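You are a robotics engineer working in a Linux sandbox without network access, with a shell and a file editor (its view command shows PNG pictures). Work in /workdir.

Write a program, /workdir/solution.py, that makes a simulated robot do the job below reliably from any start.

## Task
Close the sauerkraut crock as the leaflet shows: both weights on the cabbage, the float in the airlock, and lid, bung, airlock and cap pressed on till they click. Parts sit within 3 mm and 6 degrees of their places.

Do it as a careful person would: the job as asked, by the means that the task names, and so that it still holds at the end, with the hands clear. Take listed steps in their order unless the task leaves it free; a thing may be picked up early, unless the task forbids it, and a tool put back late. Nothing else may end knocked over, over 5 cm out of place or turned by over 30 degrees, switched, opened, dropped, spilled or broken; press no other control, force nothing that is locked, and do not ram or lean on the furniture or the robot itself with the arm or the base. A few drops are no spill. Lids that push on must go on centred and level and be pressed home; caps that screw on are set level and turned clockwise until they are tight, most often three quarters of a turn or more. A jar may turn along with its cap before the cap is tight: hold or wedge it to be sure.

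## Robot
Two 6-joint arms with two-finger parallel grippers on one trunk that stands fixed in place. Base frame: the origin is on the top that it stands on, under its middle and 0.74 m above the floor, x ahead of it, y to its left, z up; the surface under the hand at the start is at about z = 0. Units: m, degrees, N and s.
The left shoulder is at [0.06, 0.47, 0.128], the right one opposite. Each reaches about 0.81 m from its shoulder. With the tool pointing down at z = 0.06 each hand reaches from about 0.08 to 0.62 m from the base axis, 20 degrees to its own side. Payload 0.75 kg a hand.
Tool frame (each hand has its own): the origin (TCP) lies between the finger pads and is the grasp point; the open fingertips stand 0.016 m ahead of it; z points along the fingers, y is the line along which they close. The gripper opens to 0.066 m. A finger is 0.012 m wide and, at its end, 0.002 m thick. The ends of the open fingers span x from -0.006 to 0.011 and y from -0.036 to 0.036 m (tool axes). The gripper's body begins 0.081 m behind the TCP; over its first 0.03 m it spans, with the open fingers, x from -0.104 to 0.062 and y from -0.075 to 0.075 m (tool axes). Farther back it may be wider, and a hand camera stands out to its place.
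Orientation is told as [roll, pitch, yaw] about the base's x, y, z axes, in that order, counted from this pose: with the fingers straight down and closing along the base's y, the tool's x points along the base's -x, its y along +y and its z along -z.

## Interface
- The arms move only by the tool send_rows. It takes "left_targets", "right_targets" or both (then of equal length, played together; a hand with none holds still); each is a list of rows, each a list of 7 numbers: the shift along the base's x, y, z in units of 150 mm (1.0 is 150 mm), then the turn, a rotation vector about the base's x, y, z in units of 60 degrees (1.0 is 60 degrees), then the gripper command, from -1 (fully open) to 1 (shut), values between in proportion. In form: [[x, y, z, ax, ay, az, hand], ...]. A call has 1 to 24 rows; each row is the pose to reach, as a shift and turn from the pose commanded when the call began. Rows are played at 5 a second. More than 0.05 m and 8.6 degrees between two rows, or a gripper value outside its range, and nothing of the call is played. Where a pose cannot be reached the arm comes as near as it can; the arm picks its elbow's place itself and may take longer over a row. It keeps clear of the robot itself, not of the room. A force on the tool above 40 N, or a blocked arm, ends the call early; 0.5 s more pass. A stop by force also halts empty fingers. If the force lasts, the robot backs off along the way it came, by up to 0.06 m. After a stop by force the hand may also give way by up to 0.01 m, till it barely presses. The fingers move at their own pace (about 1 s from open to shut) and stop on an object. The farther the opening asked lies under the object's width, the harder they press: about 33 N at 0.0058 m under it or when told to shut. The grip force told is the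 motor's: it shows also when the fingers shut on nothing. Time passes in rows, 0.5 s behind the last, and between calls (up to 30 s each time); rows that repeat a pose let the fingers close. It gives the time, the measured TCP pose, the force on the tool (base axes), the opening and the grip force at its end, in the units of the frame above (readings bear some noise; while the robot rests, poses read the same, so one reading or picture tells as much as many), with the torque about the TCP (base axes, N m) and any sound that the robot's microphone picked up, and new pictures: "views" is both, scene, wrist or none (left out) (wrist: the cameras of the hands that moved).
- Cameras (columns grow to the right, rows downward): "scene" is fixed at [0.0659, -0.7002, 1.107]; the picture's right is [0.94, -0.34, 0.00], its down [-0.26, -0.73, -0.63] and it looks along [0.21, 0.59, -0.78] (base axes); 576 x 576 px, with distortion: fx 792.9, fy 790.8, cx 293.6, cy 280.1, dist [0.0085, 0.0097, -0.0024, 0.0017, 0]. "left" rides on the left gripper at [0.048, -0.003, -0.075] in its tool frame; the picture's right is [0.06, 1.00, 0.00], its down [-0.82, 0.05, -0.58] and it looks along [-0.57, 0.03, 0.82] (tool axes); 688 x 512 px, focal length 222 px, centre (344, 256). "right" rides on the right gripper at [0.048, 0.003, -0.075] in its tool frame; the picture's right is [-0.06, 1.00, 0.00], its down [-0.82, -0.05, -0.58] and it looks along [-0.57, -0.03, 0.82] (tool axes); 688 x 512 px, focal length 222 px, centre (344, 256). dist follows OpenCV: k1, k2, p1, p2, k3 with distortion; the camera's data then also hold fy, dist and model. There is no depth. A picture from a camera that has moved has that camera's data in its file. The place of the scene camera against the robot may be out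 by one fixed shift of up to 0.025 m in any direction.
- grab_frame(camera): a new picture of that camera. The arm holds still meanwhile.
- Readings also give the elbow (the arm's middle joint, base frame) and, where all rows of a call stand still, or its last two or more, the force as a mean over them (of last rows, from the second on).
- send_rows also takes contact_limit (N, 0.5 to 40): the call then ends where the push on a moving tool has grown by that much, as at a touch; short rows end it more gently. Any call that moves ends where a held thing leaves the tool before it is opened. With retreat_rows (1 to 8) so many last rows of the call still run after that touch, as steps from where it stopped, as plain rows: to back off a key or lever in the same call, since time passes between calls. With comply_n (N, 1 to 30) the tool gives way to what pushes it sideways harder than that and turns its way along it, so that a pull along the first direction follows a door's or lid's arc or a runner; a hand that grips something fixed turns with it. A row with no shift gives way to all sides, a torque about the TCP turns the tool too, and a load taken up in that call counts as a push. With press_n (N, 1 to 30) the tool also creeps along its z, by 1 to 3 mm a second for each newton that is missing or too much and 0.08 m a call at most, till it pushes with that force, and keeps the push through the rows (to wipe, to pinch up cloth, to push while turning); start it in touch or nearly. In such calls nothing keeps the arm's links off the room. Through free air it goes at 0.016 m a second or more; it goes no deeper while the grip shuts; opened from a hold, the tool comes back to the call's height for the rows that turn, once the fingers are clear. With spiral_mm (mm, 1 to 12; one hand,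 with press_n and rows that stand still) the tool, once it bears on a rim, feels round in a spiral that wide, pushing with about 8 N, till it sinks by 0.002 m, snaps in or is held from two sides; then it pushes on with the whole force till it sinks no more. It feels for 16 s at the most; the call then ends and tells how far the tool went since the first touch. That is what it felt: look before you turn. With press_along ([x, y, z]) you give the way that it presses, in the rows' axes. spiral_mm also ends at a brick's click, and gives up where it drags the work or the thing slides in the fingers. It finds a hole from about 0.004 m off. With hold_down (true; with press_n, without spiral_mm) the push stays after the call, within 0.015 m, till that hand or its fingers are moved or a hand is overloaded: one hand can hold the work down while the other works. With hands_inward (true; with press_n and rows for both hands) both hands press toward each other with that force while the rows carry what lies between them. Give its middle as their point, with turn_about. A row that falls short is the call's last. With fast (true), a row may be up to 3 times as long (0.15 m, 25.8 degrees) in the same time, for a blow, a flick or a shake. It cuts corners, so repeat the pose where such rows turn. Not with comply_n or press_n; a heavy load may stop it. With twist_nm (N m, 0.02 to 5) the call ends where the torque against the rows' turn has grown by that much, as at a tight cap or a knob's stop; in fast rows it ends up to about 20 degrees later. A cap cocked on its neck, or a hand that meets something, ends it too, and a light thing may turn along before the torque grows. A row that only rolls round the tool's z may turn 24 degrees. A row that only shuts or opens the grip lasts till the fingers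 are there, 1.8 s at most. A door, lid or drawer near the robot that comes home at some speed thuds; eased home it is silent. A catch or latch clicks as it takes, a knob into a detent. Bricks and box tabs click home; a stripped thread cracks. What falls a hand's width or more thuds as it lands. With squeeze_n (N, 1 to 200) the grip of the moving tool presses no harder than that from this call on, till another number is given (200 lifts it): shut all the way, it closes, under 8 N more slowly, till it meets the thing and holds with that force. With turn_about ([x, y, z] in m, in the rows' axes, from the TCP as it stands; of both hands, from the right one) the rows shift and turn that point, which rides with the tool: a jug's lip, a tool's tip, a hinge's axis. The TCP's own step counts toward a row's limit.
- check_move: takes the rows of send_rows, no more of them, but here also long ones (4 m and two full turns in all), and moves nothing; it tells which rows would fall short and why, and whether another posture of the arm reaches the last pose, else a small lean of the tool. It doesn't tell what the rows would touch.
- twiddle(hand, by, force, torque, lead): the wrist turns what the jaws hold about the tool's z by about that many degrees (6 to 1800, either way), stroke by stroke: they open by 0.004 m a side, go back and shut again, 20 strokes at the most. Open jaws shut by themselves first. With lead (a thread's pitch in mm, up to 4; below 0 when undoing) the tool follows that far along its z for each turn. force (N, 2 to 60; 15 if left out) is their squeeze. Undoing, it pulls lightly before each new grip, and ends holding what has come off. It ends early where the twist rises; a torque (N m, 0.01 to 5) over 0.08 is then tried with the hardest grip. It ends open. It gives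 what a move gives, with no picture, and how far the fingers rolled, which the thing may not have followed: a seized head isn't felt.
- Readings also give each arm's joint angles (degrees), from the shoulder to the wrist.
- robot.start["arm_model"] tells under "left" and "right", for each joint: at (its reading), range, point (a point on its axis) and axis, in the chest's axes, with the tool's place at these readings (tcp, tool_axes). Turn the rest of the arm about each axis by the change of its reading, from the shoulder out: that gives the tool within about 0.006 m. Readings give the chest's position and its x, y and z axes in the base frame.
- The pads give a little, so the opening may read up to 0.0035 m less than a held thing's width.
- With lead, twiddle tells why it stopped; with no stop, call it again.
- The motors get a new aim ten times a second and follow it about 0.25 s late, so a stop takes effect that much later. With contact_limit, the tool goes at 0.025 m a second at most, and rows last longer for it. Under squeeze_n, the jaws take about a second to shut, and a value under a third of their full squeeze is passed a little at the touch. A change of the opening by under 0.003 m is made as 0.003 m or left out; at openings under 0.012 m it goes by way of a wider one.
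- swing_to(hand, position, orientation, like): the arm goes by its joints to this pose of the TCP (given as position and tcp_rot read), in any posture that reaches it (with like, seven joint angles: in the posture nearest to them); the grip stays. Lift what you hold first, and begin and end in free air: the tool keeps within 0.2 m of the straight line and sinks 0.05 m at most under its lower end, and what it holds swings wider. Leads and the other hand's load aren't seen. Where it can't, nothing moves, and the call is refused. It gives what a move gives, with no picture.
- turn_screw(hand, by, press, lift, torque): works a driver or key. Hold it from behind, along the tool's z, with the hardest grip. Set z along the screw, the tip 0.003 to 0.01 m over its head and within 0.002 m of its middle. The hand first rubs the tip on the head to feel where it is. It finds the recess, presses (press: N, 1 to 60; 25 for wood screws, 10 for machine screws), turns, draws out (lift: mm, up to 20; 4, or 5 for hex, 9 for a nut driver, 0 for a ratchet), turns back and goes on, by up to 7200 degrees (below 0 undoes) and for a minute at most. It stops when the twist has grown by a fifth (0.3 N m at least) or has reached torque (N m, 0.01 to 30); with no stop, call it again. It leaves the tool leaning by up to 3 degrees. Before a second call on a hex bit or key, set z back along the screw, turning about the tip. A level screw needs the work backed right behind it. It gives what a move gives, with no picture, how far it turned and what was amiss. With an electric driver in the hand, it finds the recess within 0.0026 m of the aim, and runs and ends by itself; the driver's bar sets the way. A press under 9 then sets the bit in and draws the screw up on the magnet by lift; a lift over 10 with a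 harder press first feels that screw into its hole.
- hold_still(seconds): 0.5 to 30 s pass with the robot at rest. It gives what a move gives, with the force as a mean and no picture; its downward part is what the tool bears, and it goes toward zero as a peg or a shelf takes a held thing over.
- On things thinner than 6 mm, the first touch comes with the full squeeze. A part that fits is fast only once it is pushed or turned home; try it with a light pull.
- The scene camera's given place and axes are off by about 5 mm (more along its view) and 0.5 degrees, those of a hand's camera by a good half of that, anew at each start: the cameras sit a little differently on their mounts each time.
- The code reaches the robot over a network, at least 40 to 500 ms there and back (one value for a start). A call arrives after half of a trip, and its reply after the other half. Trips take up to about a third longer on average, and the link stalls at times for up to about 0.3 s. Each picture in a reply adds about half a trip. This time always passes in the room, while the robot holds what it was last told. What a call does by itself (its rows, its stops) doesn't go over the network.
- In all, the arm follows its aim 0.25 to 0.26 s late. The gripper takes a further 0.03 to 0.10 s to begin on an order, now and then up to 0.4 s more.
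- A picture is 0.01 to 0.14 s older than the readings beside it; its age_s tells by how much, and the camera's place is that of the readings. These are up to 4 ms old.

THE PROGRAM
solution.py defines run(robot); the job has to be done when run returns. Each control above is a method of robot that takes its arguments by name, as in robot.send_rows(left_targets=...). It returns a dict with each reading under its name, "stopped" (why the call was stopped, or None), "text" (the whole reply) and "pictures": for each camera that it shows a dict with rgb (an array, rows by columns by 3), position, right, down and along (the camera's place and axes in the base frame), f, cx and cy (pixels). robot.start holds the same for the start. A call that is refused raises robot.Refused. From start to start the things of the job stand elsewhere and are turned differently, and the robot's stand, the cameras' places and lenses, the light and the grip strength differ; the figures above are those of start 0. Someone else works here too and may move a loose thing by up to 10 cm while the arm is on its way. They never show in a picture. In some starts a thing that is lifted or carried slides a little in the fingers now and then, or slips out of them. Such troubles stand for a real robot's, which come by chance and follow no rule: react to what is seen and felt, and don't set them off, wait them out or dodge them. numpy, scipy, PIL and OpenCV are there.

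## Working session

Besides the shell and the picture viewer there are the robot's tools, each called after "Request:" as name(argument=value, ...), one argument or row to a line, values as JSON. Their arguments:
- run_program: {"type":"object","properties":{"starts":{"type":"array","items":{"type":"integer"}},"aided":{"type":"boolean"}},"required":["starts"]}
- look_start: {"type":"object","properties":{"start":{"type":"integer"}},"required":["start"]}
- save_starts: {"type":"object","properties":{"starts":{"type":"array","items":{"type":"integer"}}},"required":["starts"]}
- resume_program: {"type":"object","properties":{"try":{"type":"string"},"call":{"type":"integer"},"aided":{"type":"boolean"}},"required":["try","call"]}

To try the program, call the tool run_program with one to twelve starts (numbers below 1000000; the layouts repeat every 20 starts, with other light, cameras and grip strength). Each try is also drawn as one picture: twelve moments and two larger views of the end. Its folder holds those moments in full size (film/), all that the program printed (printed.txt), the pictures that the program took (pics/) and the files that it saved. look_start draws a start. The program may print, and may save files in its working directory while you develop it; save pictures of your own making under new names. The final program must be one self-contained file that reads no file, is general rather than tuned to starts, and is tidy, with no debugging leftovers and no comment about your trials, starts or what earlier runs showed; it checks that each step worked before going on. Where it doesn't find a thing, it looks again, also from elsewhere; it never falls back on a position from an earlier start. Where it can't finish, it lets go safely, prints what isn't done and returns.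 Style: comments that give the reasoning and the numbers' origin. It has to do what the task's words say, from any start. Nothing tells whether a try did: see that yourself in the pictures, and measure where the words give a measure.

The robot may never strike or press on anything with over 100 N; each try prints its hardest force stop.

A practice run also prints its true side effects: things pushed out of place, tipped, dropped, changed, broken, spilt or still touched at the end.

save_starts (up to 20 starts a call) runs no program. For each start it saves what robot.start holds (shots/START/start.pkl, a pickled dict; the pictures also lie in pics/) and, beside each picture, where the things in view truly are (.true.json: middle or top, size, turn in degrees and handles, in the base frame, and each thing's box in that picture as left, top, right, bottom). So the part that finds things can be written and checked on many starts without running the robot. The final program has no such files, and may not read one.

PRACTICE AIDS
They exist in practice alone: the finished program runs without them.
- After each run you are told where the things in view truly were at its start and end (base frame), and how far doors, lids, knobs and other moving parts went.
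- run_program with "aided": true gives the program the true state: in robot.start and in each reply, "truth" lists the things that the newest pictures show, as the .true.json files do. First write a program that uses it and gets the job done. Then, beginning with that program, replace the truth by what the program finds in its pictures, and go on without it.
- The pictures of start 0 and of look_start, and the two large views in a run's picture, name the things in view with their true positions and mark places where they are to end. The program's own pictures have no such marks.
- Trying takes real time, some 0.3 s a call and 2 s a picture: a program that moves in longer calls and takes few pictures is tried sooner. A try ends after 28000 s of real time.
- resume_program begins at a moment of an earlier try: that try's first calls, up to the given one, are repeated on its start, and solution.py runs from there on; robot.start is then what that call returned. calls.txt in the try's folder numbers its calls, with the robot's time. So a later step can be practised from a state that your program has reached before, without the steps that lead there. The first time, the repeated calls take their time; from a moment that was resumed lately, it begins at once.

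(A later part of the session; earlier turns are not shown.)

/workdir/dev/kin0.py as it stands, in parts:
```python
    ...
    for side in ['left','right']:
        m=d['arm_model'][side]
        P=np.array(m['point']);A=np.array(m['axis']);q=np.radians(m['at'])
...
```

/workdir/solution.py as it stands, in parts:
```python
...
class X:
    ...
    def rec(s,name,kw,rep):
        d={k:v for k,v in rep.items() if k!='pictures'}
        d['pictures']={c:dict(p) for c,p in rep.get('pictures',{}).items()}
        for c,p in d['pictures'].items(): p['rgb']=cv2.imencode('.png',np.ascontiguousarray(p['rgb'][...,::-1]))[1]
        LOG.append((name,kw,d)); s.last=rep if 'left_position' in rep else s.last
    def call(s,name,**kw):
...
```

View /workdir/tmp/m.png

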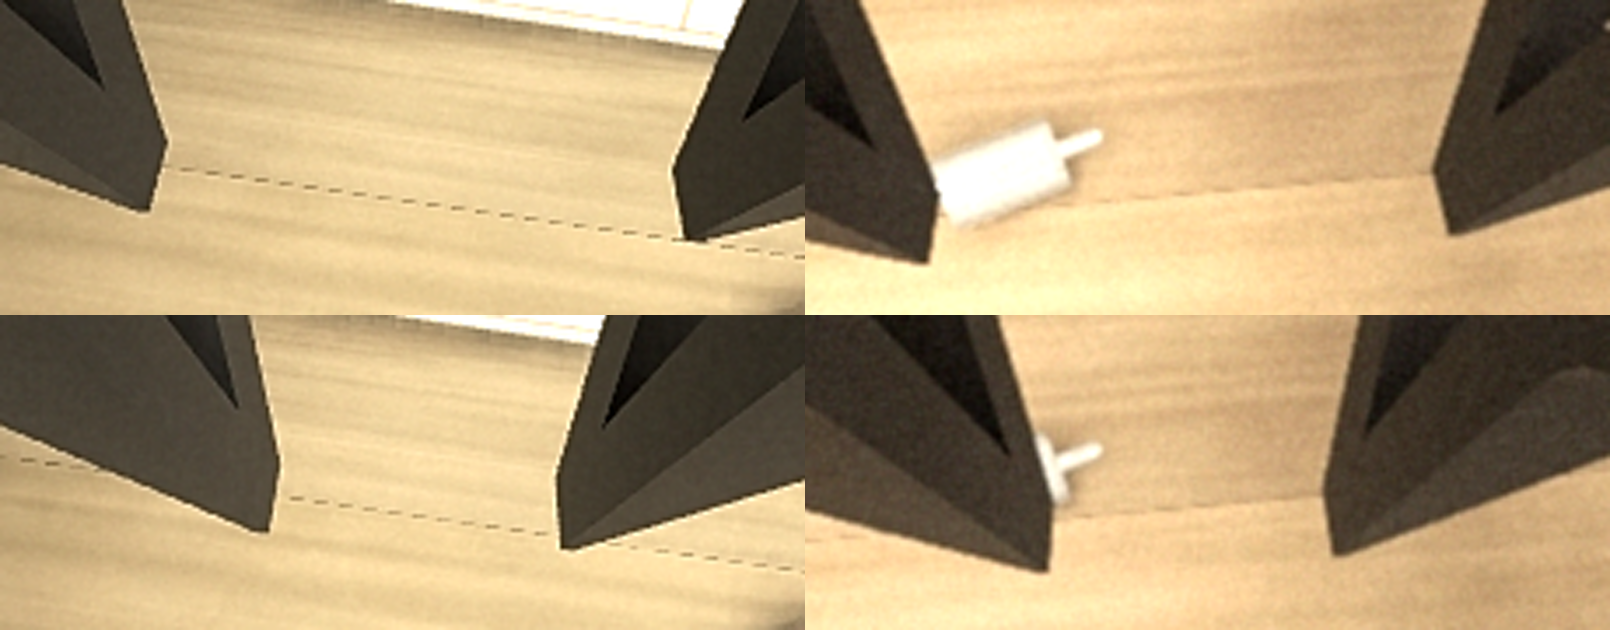

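```bash
mkdir -p /workdir/dev/src && cd /workdir/dev/src && cat > 10_geometry.py <<'EOF'
import itertools
from collections import namedtuple

import cv2
import numpy as np
from scipy import ndimage
from scipy.spatial.transform import Rotation

# ---------------------------------------------------------------------------
# Poses: 4x4 matrices, in metres and radians.  Most helpers take whole arrays.
# ---------------------------------------------------------------------------
MM = 0.001
DEG = np.pi / 180
X, Y, Z = np.eye(3)
inv = np.linalg.inv
norm = np.linalg.norm


def shift(offset):
    offset = np.asarray(offset, float)
    pose = np.broadcast_to(np.eye(4), offset.shape[:-1] + (4, 4)).copy()
    pose[..., :3, 3] = offset
    return pose


def turn(axis, angle):
    """Rotation about the x, y or z axis (0, 1, 2)."""
    angle = np.asarray(angle, float)
    pose = shift(np.zeros(angle.shape + (3,)))
    i, j = (axis + 1) % 3, (axis + 2) % 3
    pose[..., i, i] = pose[..., j, j] = np.cos(angle)
    pose[..., j, i] = np.sin(angle)
    pose[..., i, j] = -np.sin(angle)
    return pose


def from_twist(twist):
    """Pose from six numbers: a shift and a rotation vector."""
    pose = shift(twist[..., :3])
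    pose[..., :3, :3] = Rotation.from_rotvec(twist[..., 3:]).as_matrix()
    return pose


def to_twist(pose):
    return np.concatenate([pose[..., :3, 3], Rotation.from_matrix(pose[..., :3, :3]).as_rotvec()], -1)


def between(start, end):
    """Shift and turn from one pose to another, both along the base's axes."""
    step = shift(end[..., :3, 3] - start[..., :3, 3])
    step[..., :3, :3] = end[..., :3, :3] @ np.swapaxes(start[..., :3, :3], -1, -2)
    return to_twist(step)


def nudged(pose, twist):
    """The pose shifted and turned about its own origin, along the base's axes."""
    result = shift(pose[..., :3, 3] + twist[..., :3])
    result[..., :3, :3] = Rotation.from_rotvec(twist[..., 3:]).as_matrix() @ pose[..., :3, :3]
    return result


def carry(pose, points):
    return np.asarray(points) @ np.swapaxes(pose[..., :3, :3], -1, -2) + (
        pose[..., None, :3, 3] if pose.ndim > 2 else pose[:3, 3])


def raised(pose, height):
    return shift(Z * height) @ pose


def axes_pose(axes, position):
    """Pose from rounded axes (columns), made square again."""
    u, _, vt = np.linalg.svd(axes)
    pose = shift(position)
    pose[:3, :3] = u @ vt
    return pose


def lean_of(pose):
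    """Angle between a pose's z axis and the vertical."""
    return np.arccos(np.clip(pose[..., 2, 2], -1, 1))


def wrapped(angle):
    return (angle + np.pi) % (2 * np.pi) - np.pi


# ---------------------------------------------------------------------------
# The arms.  Link lengths are those of robot.start["arm_model"] turned back to
# zero readings, where the arm points straight up.  Here q holds the six moving
# joints, with signs chosen so that both arms obey the same formulas.
# ---------------------------------------------------------------------------
SIDES = ("left", "right")
SHOULDER = {"left": np.array([0.06, 0.47, 0.128]), "right": np.array([0.06, -0.47, 0.128])}
UPPER_ARM = np.array([0.0595, 0.0, 0.3])
FOREARM = 0.3
HAND_LENGTH = 0.1998
FULL_REACH = norm(UPPER_ARM) + FOREARM
# The joint ranges less a few degrees for sag and zero errors; the wrist's pitch
# also stays off 0, where the two roll joints line up.
Q_LOW = np.array([-168, -60, 5, -168, 14, -168]) * DEG
Q_HIGH = np.array([168, 68, 170, 168, 122, 168]) * DEG
TOOL_DOWN = turn(1, np.pi)
# The hand cameras in the tool frame, as the interface gives them (right, down, along).
CAMERA_MOUNT = {
    "left": axes_pose([[0.0601, -0.8166, -0.574], [0.9982, 0.0492, 0.0345], [0, -0.575, 0.8181]],
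                      [0.0476, -0.0029, -0.0751]),
    "right": axes_pose([[-0.0601, -0.8166, -0.574], [0.9982, -0.0492, -0.0345], [0, -0.575, 0.8181]],
                       [0.0476, 0.0029, -0.0751])}


def links(side, q):
    """The frame after each of the six joints."""
    q = np.moveaxis(np.asarray(q), -1, 0)
    frames = [shift(SHOULDER[side]) @ turn(2, q[0])]
    frames.append(frames[-1] @ turn(1, q[1]))
    frames.append(frames[-1] @ shift(UPPER_ARM) @ turn(1, q[2]))
    frames.append(frames[-1] @ shift(Z * FOREARM) @ turn(2, q[3]))
    frames.append(frames[-1] @ turn(1, q[4]))
    frames.append(frames[-1] @ turn(2, q[5]))
    return frames


def forward(side, q):
    return links(side, q)[-1] @ shift(Z * HAND_LENGTH)


def jacobian(side, q, point):
    """Shift of a point on the hand, and the hand's turn, for each joint (..., 6, 6)."""
    columns = []
    for frame, k in zip(links(side, q), (2, 1, 1, 2, 1, 2)):
        axis = frame[..., :3, k]
        columns.append(np.concatenate([np.cross(axis, point - frame[..., :3, 3]), axis], -1))
    return np.stack(columns, -1)


def inverse(side, tool):
    """Elbow-up joint angles for tool poses, and how far the wrist is from the shoulder."""
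    wrist = tool[..., :3, 3] - HAND_LENGTH * tool[..., :3, 2] - SHOULDER[side]
    span = norm(wrist, axis=-1)
    upper, bend = norm(UPPER_ARM), np.arctan2(UPPER_ARM[0], UPPER_ARM[2])
    at_shoulder = np.arccos(np.clip((upper**2 + span**2 - FOREARM**2) / (2 * upper * span), -1, 1))
    at_elbow = np.arccos(np.clip((upper**2 + FOREARM**2 - span**2) / (2 * upper * FOREARM), -1, 1))
    waist = np.arctan2(wrist[..., 1], wrist[..., 0])
    shoulder = np.arccos(wrist[..., 2] / span) - at_shoulder - bend
    elbow = np.pi - at_elbow + bend
    rest = turn(1, -shoulder - elbow) @ turn(2, -waist) @ tool
    return np.stack([waist, shoulder, elbow, np.arctan2(rest[..., 1, 2], rest[..., 0, 2]), lean_of(rest),
                     np.arctan2(rest[..., 2, 1], -rest[..., 2, 0])], -1), span


def aimed(position, heading, lean):
    """Tool pose with level jaws; it leans towards the heading, with the camera on the low side."""
    return shift(position) @ turn(2, heading) @ turn(1, -np.asarray(lean)) @ TOOL_DOWN


# The fingers, measured in the hand cameras' pictures.  Their ends are 11 mm wide
# and toe in, so they bear on a thing just behind the tips, a little off the TCP.
FINGER_TIP = 0.0162
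FINGER_MIDDLE = np.array([0.0037, -0.001, 0.0])
OPEN_GAP = 0.066


def on_fingers(points, gap):
    """Points given as (x, outwards from the pad, z, ...), placed on both fingers."""
    both = []
    for sign in (-1, 1):
        placed = np.array(points, float)
        placed[:, 1] = sign * (placed[:, 1] + gap / 2) + FINGER_MIDDLE[1]
        both.append(placed)
    return both


def hand_balls(gap):
    """Balls (x, y, z, radius) that fill the hand, in the tool frame; the first four are the tips."""
    tips = on_fingers([(0.0005, 0.002, 0.0137, 0.0025), (0.007, 0.002, 0.0137, 0.0025)], gap)
    fingers = on_fingers([(-0.002, 0.005, 0.002, 0.005), (0.008, 0.005, 0.002, 0.005),
                          (-0.005, 0.009, -0.014, 0.008), (0.009, 0.009, -0.014, 0.008),
                          (-0.01, 0.014, -0.035, 0.011), (0.013, 0.014, -0.035, 0.011),
                          (-0.016, 0.017, -0.06, 0.015), (0.018, 0.017, -0.06, 0.015)], gap)
    rail = [(x, y, -0.097, 0.021) for x in (-0.015, 0.015) for y in (-0.06, -0.03, 0, 0.03, 0.06)]
    cameras = [(0.053, 0, -0.089, 0.014), (-0.052, 0, -0.13, 0.018)]
    cameras += [(-0.084, y, -0.122, 0.025) for y in (-0.008, 0.008)]
    wrist = [(0, 0, -0.135, 0.032), (0, 0, -0.17, 0.036), (0, 0, -0.205, 0.042)]
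    return np.vstack(tips + fingers + [rail, cameras, wrist])


def arm_balls(side, q, gap):
    """Centres and radii of the balls that fill the hand, the forearm and the elbow."""
    frames = links(side, q)
    hand = hand_balls(gap)
    forearm = np.outer(np.linspace(0, 0.25, 6), Z)
    centres = [carry(frames[-1] @ shift(Z * HAND_LENGTH), hand[:, :3]), carry(frames[2], forearm),
               carry(frames[1], [[0, 0, 0.29], [0, 0, 0.2]])]
    return np.concatenate(centres, -2), np.r_[hand[:, 3], 0.055, 0.04, 0.03, 0.03, 0.035, 0.04, 0.05, 0.035]
EOF
cat > 20_shapes.py <<'EOF'


# ---------------------------------------------------------------------------
# The parts.  All sizes are in mm, measured by fitting these models to
# hand-camera pictures.  A part's frame has z up as it sits on the crock, with
# the origin under its axis.
# ---------------------------------------------------------------------------
def arc(radius, height, start=0.0, end=2 * np.pi):
    """Points along a level circle, and the step from each to the next."""
    count = int((end - start) / (2 * np.pi) * (24 + 900 * radius))
    step = (end - start) / count
    angle = start + (np.arange(count) + 0.5) * step
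    points = np.c_[radius * np.cos(angle), radius * np.sin(angle), np.full(count, height)]
    return points, np.cross(Z, points) * step


def segment(start, end):
    """Points about 3 mm apart along a line, and the step from each to the next."""
    start, end = np.asarray(start, float), np.asarray(end, float)
    count = 2 + int(norm(end - start) / (3 * MM))
    step = (end - start) / count
    return start + (np.arange(count)[:, None] + 0.5) * step, np.tile(step, (count, 1))


def joined(curves):
    return tuple(np.vstack(each) for each in zip(*curves))


def box_distance(*beyond):
    """Signed distance to a box, from how far a point lies beyond it along each axis."""
    outside = np.sqrt(sum(np.maximum(each, 0) ** 2 for each in beyond))
    return outside + np.minimum(np.maximum.reduce(beyond), 0)


class Turned:
    """A round part, made of tubes (inner radius, outer radius, bottom, top).

    rings are its circular edges (radius, height), barrels the walls whose
    outline shows (radius, bottom, top)."""
    round = True

    def __init__(self, name, colour, tubes, rings, barrels):
        self.name, self.colour = name, colour
        self.tubes = np.array(tubes, float) * MM
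        self.rings = [arc(radius * MM, height * MM) for radius, height in rings]
        self.barrels = np.array(barrels, float) * MM
        self.pieces = [np.vstack([arc(outer, low)[0], arc(outer, high)[0]]) for _, outer, low, high in self.tubes]
        self.radius, self.height = self.tubes[:, 1].max(), self.tubes[:, 3].max()
        self.middle = Z * self.height / 2

    def edges(self, eye):
        curves = list(self.rings)
        for radius, low, high in self.barrels:
            spread = np.arccos(min(1.0, radius / max(norm(eye[:2]), MM)))
            for angle in np.arctan2(eye[1], eye[0]) + np.array([-spread, spread]):
                foot = radius * np.array([np.cos(angle), np.sin(angle), 0])
                curves.append(segment(foot + Z * low, foot + Z * high))
        return joined(curves)

    def distance(self, points):
        r, z = np.hypot(points[..., 0], points[..., 1]), points[..., 2]
        return np.minimum.reduce([
            box_distance(np.maximum(r - outer, inner - r) if inner else r - outer, np.maximum(z - high, low - z))
            for inner, outer, low, high in self.tubes])


class HalfDisc:
    """A weight: half a disc on the +y side of its frame, with a bar along x to hold it by."""
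    name, colour, round = "weight", "clay", False
    radius, flat, thickness, height = 61.4 * MM, 1.7 * MM, 15 * MM, 30.6 * MM
    bar_length, bar_width, bar_y = 46 * MM, 12 * MM, 26.3 * MM
    middle = np.array([0, bar_y, thickness / 2])

    def __init__(self):
        cut = np.arcsin(self.flat / self.radius)
        ends = np.array([[-1, 0, 0], [1, 0, 0]]) * self.radius + Y * self.flat
        disc = []
        for height in (0, self.thickness):
            disc += [arc(self.radius, height, cut, np.pi - cut), segment(*(ends + Z * height))]
        corners = np.array([[-1, -1, 0], [1, -1, 0], [1, 1, 0], [-1, 1, 0]]) / 2
        corners = corners * [self.bar_length, self.bar_width, 0] + [0, self.bar_y, self.height]
        bar = [segment(corners[i - 1], corners[i]) for i in range(4)]
        self.curves = joined(disc + bar)
        self.pieces = [joined(disc)[0], np.vstack([corners, corners - Z * (self.height - self.thickness)])]

    def edges(self, eye):
        return self.curves

    def distance(self, points):
        x, y, z = np.moveaxis(points, -1, 0)
        disc = box_distance(np.hypot(x, y) - self.radius, self.flat - y, np.maximum(z - self.thickness, -z))
        bar = box_distance(abs(x) - self.bar_length / 2, abs(y - self.bar_y) - self.bar_width / 2,
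                           np.maximum(z - self.height, -z))
        return np.minimum(disc, bar)


class Fingers:
    """The straight edges of the open fingers, in the tool frame."""
    LINES = [(-0.0027, 0.0003, 0.012), (-0.02, 0.0051, -0.035),
             (0.0098, 0.0022, 0.012), (0.0153, 0.0143, -0.015),
             (-0.001, 0.0, FINGER_TIP), (0.0085, 0.0, FINGER_TIP)]

    def __init__(self, gap):
        self.curves = joined([segment(*ends) for finger in on_fingers(self.LINES, gap)
                              for ends in finger.reshape(-1, 2, 3)])

    def edges(self, eye):
        return self.curves


RIM, CABBAGE = 135 * MM, 98 * MM
CROCK = Turned("crock", "green", tubes=[(64, 78, 124.6, 135), (64, 74, 8, 130), (0, 74, 8, 98), (0, 71, 0, 20)],
               rings=[(78, 135.1), (63.9, 135.1), (78, 124.6), (64, 98), (74.1, 112.8), (74.1, 108.2), (74.1, 8)],
               barrels=[(74.1, 25, 100)])
WEIGHT = HalfDisc()
LID = Turned("lid", "wood", tubes=[(14, 78, 8, 20), (14, 23, 10, 36), (14, 63, 0, 18)],
             rings=[(78, 20.1), (78, 8), (23, 36), (14, 36.1), (23, 20.1)], barrels=[(23, 22, 35)])
BUNG = Turned("bung", "black", tubes=[(6, 18, 14, 26), (6, 12.5, 0, 24)],
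              rings=[(17.5, 25.8), (17.9, 14.2), (6, 26), (12.2, 0.3)], barrels=[(17.9, 15, 25)])
CUP = Turned("airlock", "pale", tubes=[(15.7, 18.5, 22, 77), (0, 18.5, 22, 25), (0, 5, 0, 24)],
             rings=[(18.5, 77), (18.5, 22.1)], barrels=[(18.5, 24, 75), (4.9, 4, 20)])
FLOAT = Turned("float", "amber", tubes=[(0, 11.4, 0, 36)],
               rings=[(11.3, 35.2), (11.3, 0.3)], barrels=[(11.4, 2, 34)])
CAP = Turned("cap", "red", tubes=[(0, 21.8, 0, 16)],
             rings=[(21.7, 15.2), (21.8, 0.4)], barrels=[(21.8, 2, 14)])
LOOSE = (WEIGHT, LID, BUNG, CUP, FLOAT, CAP)


def resting(shape, tipped):
    """The part on the table, its middle over the origin, tipped about y by this angle."""
    pose = turn(1, tipped) @ shift(-shape.middle)
    return raised(pose, -carry(pose, np.vstack(shape.pieces))[:, 2].min())


# How each part can lie.  The first way is the usual one; the others follow a fall.
UPRIGHT, LYING, UPSIDE_DOWN = 0.0, np.pi / 2, np.pi
RESTS = {shape: [resting(shape, angle) for angle in angles] for shape, angles in {
    CROCK: [UPRIGHT], WEIGHT: [UPRIGHT], LID: [UPRIGHT], BUNG: [UPRIGHT, UPSIDE_DOWN, LYING],
    CUP: [LYING, UPSIDE_DOWN], FLOAT: [UPRIGHT, LYING], CAP: [UPRIGHT]}.items()}
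EOF
cat > 30_vision.py <<'EOF'


# ---------------------------------------------------------------------------
# Seeing.  Colour proposes a part; its model's edges, fitted to the picture,
# tell whether it is one and where it is, to a fraction of a pixel.
# ---------------------------------------------------------------------------
# Colours as ranges of log(R/G), log(G/B) and log brightness, each less the
# table's, which takes out the camera's colour cast and exposure.
COLOURS = {"table": ((-0.04, 0.045), (-0.055, 0.06), (-0.75, 0.45)),
           "green": ((-0.25, -0.055), (0.0, 0.5), (-0.7, 1)),
           "wood": ((0.055, 0.17), (0.07, 0.45), (-0.6, 1)),
           "clay": ((0.17, 0.46), (-0.05, 0.42), (-1.6, 0.3)),
           "amber": ((0.05, 0.5), (0.5, 4), (-1.5, 1)),
           "red": ((0.42, 3), (-0.5, 0.45), (-2, 0.5)),
           "black": ((-0.3, 0.1), (-0.5, 0.1), (-4, -0.62)),
           "pale": ((-0.4, -0.04), (-0.6, -0.07), (-0.45, 1.5))}
# The outline of a finger and its carriage, as (x, outwards from the pad, z).
FINGER_HULL = [(-0.002, 0, 0.0165), (0.0098, 0, 0.0165), (0.0155, 0.0145, -0.015), (-0.029, 0.007, -0.06),
               (0.031, 0.006, -0.057), (0.031, 0.027, -0.055), (-0.025, 0.007, -0.082), (-0.025, 0.03, -0.082),
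               (0.02, 0.007, -0.074), (0.02, 0.03, -0.074)]

Fit = namedtuple("Fit", "pose information support seen")


class View:
    """One picture of a hand camera.  pose is the camera's, by the latest calibration."""

    def __init__(self, side, picture, gap):
        self.side, self.gap = side, gap
        self.rgb = np.asarray(picture["rgb"])
        self.focal = picture["f"]
        self.centre = np.array([picture["cx"], picture["cy"]]) - 0.5
        self.size = np.array(self.rgb.shape[1::-1])
        self.pose = axes_pose(np.array([picture[key] for key in ("right", "down", "along")]).T, picture["position"])
        self.read_tool = self.pose @ inv(CAMERA_MOUNT[side])
        self.q = inverse(side, self.read_tool)[0]
        self.tool = self.read_tool
        self.image = self.rgb.astype(np.float32)
        self.tint = np.zeros(3, np.float32)
        logs = np.log(cv2.GaussianBlur(self.image, (0, 0), 1.0) + 4)
        self.shades = np.dstack([logs[..., 0] - logs[..., 1], logs[..., 1] - logs[..., 2], logs.mean(2)])
        self.masked = np.zeros(self.rgb.shape[:2], bool)

    def mask_fingers(self):
        mask = self.silhouette(on_fingers(FINGER_HULL, self.gap), self.tool)
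        mask[-50:] = True  # the rail that the fingers run on
        self.masked = cv2.dilate(mask.astype(np.uint8), np.ones((7, 7))) > 0

    def project(self, points, pose=np.eye(4)):
        """Pixels and depths of points given in the frame at this pose."""
        local = carry(inv(self.pose) @ pose, points)
        return local[..., :2] / np.maximum(local[..., 2:], 2 * MM) * self.focal + self.centre, local[..., 2]

    def rays(self, pixels):
        flat = (np.asarray(pixels, float) - self.centre) / self.focal
        return np.concatenate([flat, np.ones(flat.shape[:-1] + (1,))], -1) @ self.pose[:3, :3].T

    def on_level(self, pixels, height):
        """Where the rays through these pixels meet a level plane (far off, if they don't)."""
        rays = self.rays(pixels)
        return self.pose[:3, 3] + rays * ((height - self.pose[2, 3]) / np.minimum(rays[..., 2:], -0.02))

    def sample(self, layer, pixels, outside):
        """Values of a picture-sized array at these pixels."""
        index = np.rint(pixels).astype(int)
        inside = ((index >= 3) & (index < self.size - 3)).all(-1)
        index = np.clip(index, 0, self.size - 1)
        return np.where(inside, layer[index[..., 1], index[..., 0]], outside)

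    def coloured(self, colour):
        low, high = np.array(COLOURS[colour]).T + self.tint
        return (cv2.inRange(self.shades, low, high) > 0) & ~self.masked

    def silhouette(self, pieces, pose):
        mask = np.zeros(self.rgb.shape[:2], np.uint8)
        for piece in pieces:
            pixels, depth = self.project(piece, pose)
            if (depth > 0).sum() > 2:
                corners = np.rint(np.clip(pixels[depth > 0], -4000, 4000) * 8).astype(np.int32)
                cv2.fillConvexPoly(mask, cv2.convexHull(corners), 1, shift=3)
        return mask > 0

    def hidden(self, points, things):
        """Which of these points lie behind one of the things, given as (shape, pose)."""
        rays = self.pose[:3, 3] - points
        length = norm(rays, axis=1, keepdims=True)
        steps = np.r_[np.arange(0.7, 10, 1.0), np.arange(10, 330, 3.0)] * MM
        samples = points[:, None] + (rays / length)[:, None] * np.minimum(steps, length)[..., None]
        hidden = np.zeros(len(points), bool)
        for shape, pose in things:
            local = carry(inv(pose), samples)
            near = (abs(local - shape.middle) < max(shape.radius, shape.height / 2) + 2 * MM).all(-1)
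            hidden[np.nonzero(near)[0][shape.distance(local[near]) < -0.35 * MM]] = True
        return hidden

    def visible_edges(self, shape, pose, others):
        """Model points in sight, their pixels and their steps along the edge in pixels."""
        points, steps = shape.edges(carry(inv(pose), self.pose[:3, 3]))
        pixels, depth = self.project(points, pose)
        keep = (depth > 0.02) & ~self.sample(self.masked, pixels, True)
        if others is not None:
            keep[keep] = ~self.hidden(carry(pose, points[keep]), [(shape, pose), *others])
        along = self.project(points + steps * 0.01, pose)[0] - pixels
        return points[keep], pixels[keep], along[keep] * 100

    def profiles(self, pixels, tangents, reach):
        """Offsets across each edge, half a pixel apart, and the colour contrast at each."""
        normals = tangents[:, ::-1] * [-1, 1]
        offsets = np.arange(-reach - 3, reach + 3.1, 0.5)
        total = 0
        for along in (-1, 0, 1):
            at = (pixels + along * tangents)[:, None] + offsets[:, None] * normals[:, None]
            total = total + cv2.remap(self.image, at.astype(np.float32), None, cv2.INTER_LINEAR,
                                      borderMode=cv2.BORDER_REPLICATE)
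        return offsets, norm(ndimage.gaussian_filter1d(total / 3, 1.2, axis=1, order=1), axis=2) * 2

    def nearest_edges(self, pixels, tangents, reach):
        """Offset to the best edge across each model point, and whether it stands out of the grain."""
        offsets, contrast = self.profiles(pixels, tangents, reach)
        middle = contrast[:, 1:-1]
        peak = (middle >= contrast[:, 2:]) & (middle > contrast[:, :-2]) & (abs(offsets[1:-1]) <= reach)
        merit = np.minimum(middle, 25) * peak * np.exp(-0.5 * (offsets[1:-1] / (0.6 * reach)) ** 2)
        best, rows = merit.argmax(1) + 1, np.arange(len(pixels))
        before, top, after = (contrast[rows, best + k] for k in (-1, 0, 1))
        vertex = 0.25 * (before - after) / np.minimum(before - 2 * top + after, -1e-6)
        return offsets[best] + np.clip(vertex, -0.5, 0.5), (top > 5) & peak[rows, best - 1]

    def best_slide(self, pixels, tangents, reach):
        """The shift of the whole model that lays it on the most contrast, as offsets across its edges."""
        offsets, contrast = self.profiles(pixels, tangents, reach)
        contrast = ndimage.gaussian_filter1d(np.minimum(contrast, 15), 1.5, axis=1)
        grid = np.arange(-reach, reach + 0.1, 1.0)
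        slides = np.stack(np.meshgrid(grid, grid), -1).reshape(-1, 2)
        slides = slides[norm(slides, axis=1) <= reach]
        across = slides @ (tangents[:, ::-1] * [-1, 1]).T
        merit = contrast[np.arange(len(pixels)), np.rint((across - offsets[0]) * 2).astype(int)].mean(1)
        return across[(merit * (1 - 0.15 * (norm(slides, axis=1) / reach) ** 2)).argmax()]


def belief(pose, frame, shifts, turns):
    """Information matrix, in the part's frame, for these spreads along the axes of another frame."""
    local = inv(frame) @ pose
    change = np.kron(np.eye(2), local[:3, :3])
    change[:3, 3:] = np.cross(local[:3, 3], local[:3, :3].T).T
    return change.T @ np.diag(1 / np.r_[np.ones(3) * shifts, np.ones(3) * turns] ** 2) @ change


def fit(view, shape, guess, prior, others=(), slide=0):
    """The pose near the guess at which the shape's edges lie on the picture's; None if out of sight.

    slide is how many pixels the guess may be off.  others are the things that may hide the shape."""
    pose = guess
    for reach in ([slide] if slide else []) + [5, 3.5, 2.5, 2]:
        points, pixels, steps = view.visible_edges(shape, pose, others)
        if len(points) < 12:
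            return None
        spacing = norm(steps, axis=1) + 1e-9
        tangents = steps / spacing[:, None]
        if slide:
            offsets, found = view.best_slide(pixels, tangents, int(reach)), np.ones(len(points), bool)
            slide, reach = 0, 1000
        else:
            offsets, found = view.nearest_edges(pixels, tangents, reach)
        normals = tangents[:, ::-1] * [-1, 1]
        targets = pixels + offsets[:, None] * normals
        # An edge is placed to about 0.4 px; points under 3 px apart share that error.
        share = np.minimum(spacing / 3, 1)
        for _ in range(3):
            pixels, depth = view.project(points, pose)
            misses = ((pixels - targets) * normals).sum(1)
            pull = np.c_[normals * view.focal, -(normals * (pixels - view.centre)).sum(1)] / depth[:, None]
            pull = pull @ view.pose[:3, :3].T @ pose[:3, :3]
            rows = np.c_[pull, np.cross(points, pull)]
            weights = found * share / 0.4**2 / (1 + (misses / (reach / 4)) ** 2)
            information = rows.T @ (rows * weights[:, None])
            gradient = rows.T @ (weights * misses) + prior @ to_twist(inv(guess) @ pose)
            pose = pose @ from_twist(-np.linalg.solve(information + prior, gradient))
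    return Fit(pose, information, np.average(found & (abs(misses) < 1), weights=share), share.sum())


def painted(view, shape, pose):
    """Where a part's own colour should show.  For the crock that is the cabbage seen through its mouth."""
    if shape is CROCK:
        mouth, cabbage = (view.silhouette([arc(64 * MM, height)[0]], pose) for height in (RIM, CABBAGE))
        return mouth & cabbage & ~view.masked
    return view.silhouette(shape.pieces, pose) & ~view.masked


def overlap(first, second):
    return np.count_nonzero(first & second) / max(np.count_nonzero(first | second), 1)


def on_table(points):
    """Within the arms' reach and ahead of the robot."""
    return (points[..., 0] > -0.02) & (points[..., 0] < 0.85) & (abs(points[..., 1]) < 0.66)


def detect(view, shape, rests, others, slack):
    """The parts of this shape that the picture shows, as (merit, rest, Fit), the best first.

    slack is how far the camera may be from its calibrated pose, as (shift, turn)."""
    mask = cv2.morphologyEx(view.coloured(shape.colour).astype(np.uint8), cv2.MORPH_CLOSE, np.ones((3, 3)))
    count, labels, stats, centroids = cv2.connectedComponentsWithStats(mask)
    finds = []
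    for label in np.flatnonzero(stats[1:, cv2.CC_STAT_AREA] > 50) + 1:
        blob = ndimage.binary_fill_holes(labels == label) if shape in (LID, CUP, BUNG) else labels == label
        tries = []
        for rest in rests:
            height = (RIM + CABBAGE) / 2 if shape is CROCK else carry(rest, shape.middle)[2]
            place = view.on_level(centroids[label], height) * [1, 1, 0]
            if not on_table(place) or norm(place - view.pose[:3, 3]) > 0.62:
                continue
            if not 0.3 < blob.sum() / max(painted(view, shape, shift(place) @ rest).sum(), 1) < 2:
                continue
            yaws = [0] if shape.round and abs(rest[2, 2]) > 0.99 else np.arange(0, 360, 12) * DEG
            poses = shift(place) @ turn(2, yaws) @ rest
            merits = np.array([overlap(blob, painted(view, shape, pose)) for pose in poses])
            # The best turn and its opposite: an outline hardly tells them apart.
            tries += [(rest, poses[(merits.argmax() + k) % len(yaws)]) for k in {0, len(yaws) // 2}
                      if merits.max() > 0.4]
        results = []
        for rest, guess in tries:
            prior = belief(guess, shift(carry(guess, shape.middle)), (0.03, 0.03, slack[0]), (slack[1], slack[1], 0.3))
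            result = fit(view, shape, guess, prior, others, slide=4 + 0.2 * np.sqrt(blob.sum()))
            if result and result.seen > 12:
                match = overlap(blob, painted(view, shape, result.pose))
                if match > 0.62 and result.support > 0.5:
                    results.append((match + result.support, rest, result))
        if results:
            finds.append(max(results, key=lambda each: each[0]))
    return sorted(finds, key=lambda each: -each[0])
EOF
cd .. && cat > build.sh <<'EOF'
#!/bin/bash
cd /workdir/dev; cat src/*.py > sol.py
if [ "$1" = final ]; then cp sol.py ../solution.py; elif [ -n "$1" ]; then cat sol.py "$@" > ../solution.py; fi
EOF
chmod +x build.sh; ./build.sh; cat > t1.py <<'EOF'
from sol import *
import pickle,json,time
np.set_printoptions(precision=2,suppress=True,linewidth=200)
NM={CROCK:'sauerkraut crock',WEIGHT:'crock weight',LID:'crock lid',BUNG:'rubber bung',CUP:'airlock cup',FLOAT:'airlock float',CAP:'airlock cap'}
A=[]
for s in range(20):
    d=pickle.load(open(f'../shots/{s}/start.pkl','rb'))
    for side in SIDES:
        v=View(side,d['pictures'][side],d[side+'_finger_gap'])
        r=fit(v,Fingers(v.gap),v.tool,belief(v.tool,v.tool,4*MM,.3*DEG),None,slide=22)
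        r=fit(v,Fingers(v.gap),r.pose,belief(r.pose,r.pose,4*MM,.3*DEG),None)
        m=to_twist(inv(r.pose)@v.tool);A.append(np.r_[m[:3]*1e3,m[3:]/DEG,r.support])
        print(s,side,A[-1],np.sqrt(np.diag(inv(r.information+belief(v.tool,v.tool,4*MM,.3*DEG))))[:3]*1e3) if s in(4,13) or r.support<.85 else 0
print(np.mean(A,0),np.std(A,0))
EOF
python3 t1.py
```

```text
4 left [ 0.75  1.18  2.18 -0.24  0.02 -0.04  1.  ] [0.04 0.04 0.1 ]
4 right [-0.51 -2.9  -1.92  0.3  -0.13 -0.05  1.  ] [0.04 0.04 0.11]
5 right [-0.03  4.4   5.49 -0.06 -0.6   1.6   0.74] [0.07 0.07 0.21]
6 left [-0.96 -1.71  1.79 -0.98 -0.06 -0.69  0.74] [0.07 0.08 0.2 ]
9 right [-0.97  2.    0.56  0.19 -0.32  0.51  0.69] [0.1  0.08 0.28]
13 left [-0.7   0.95  4.41 -0.14 -0.12  0.06  1.  ] [0.04 0.04 0.11]
13 right [-2.03  0.61  2.02 -0.04 -0.15  0.19  1.  ] [0.04 0.04 0.1 ]
15 right [ 0.92  0.01 -0.43 -0.38  0.2  -0.3   0.59] [0.08 0.09 0.24]
17 left [-2.08 -4.04  4.92 -0.47 -0.31 -1.47  0.74] [0.06 0.05 0.16]
17 right [-1.02 -4.99 -5.37  0.06 -0.13 -0.74  0.73] [0.07 0.07 0.21]
[ 0.17 -0.88  0.78 -0.07 -0.04 -0.07  0.95] [1.86 2.36 2.57 0.32 0.2  0.47 0.11]
```

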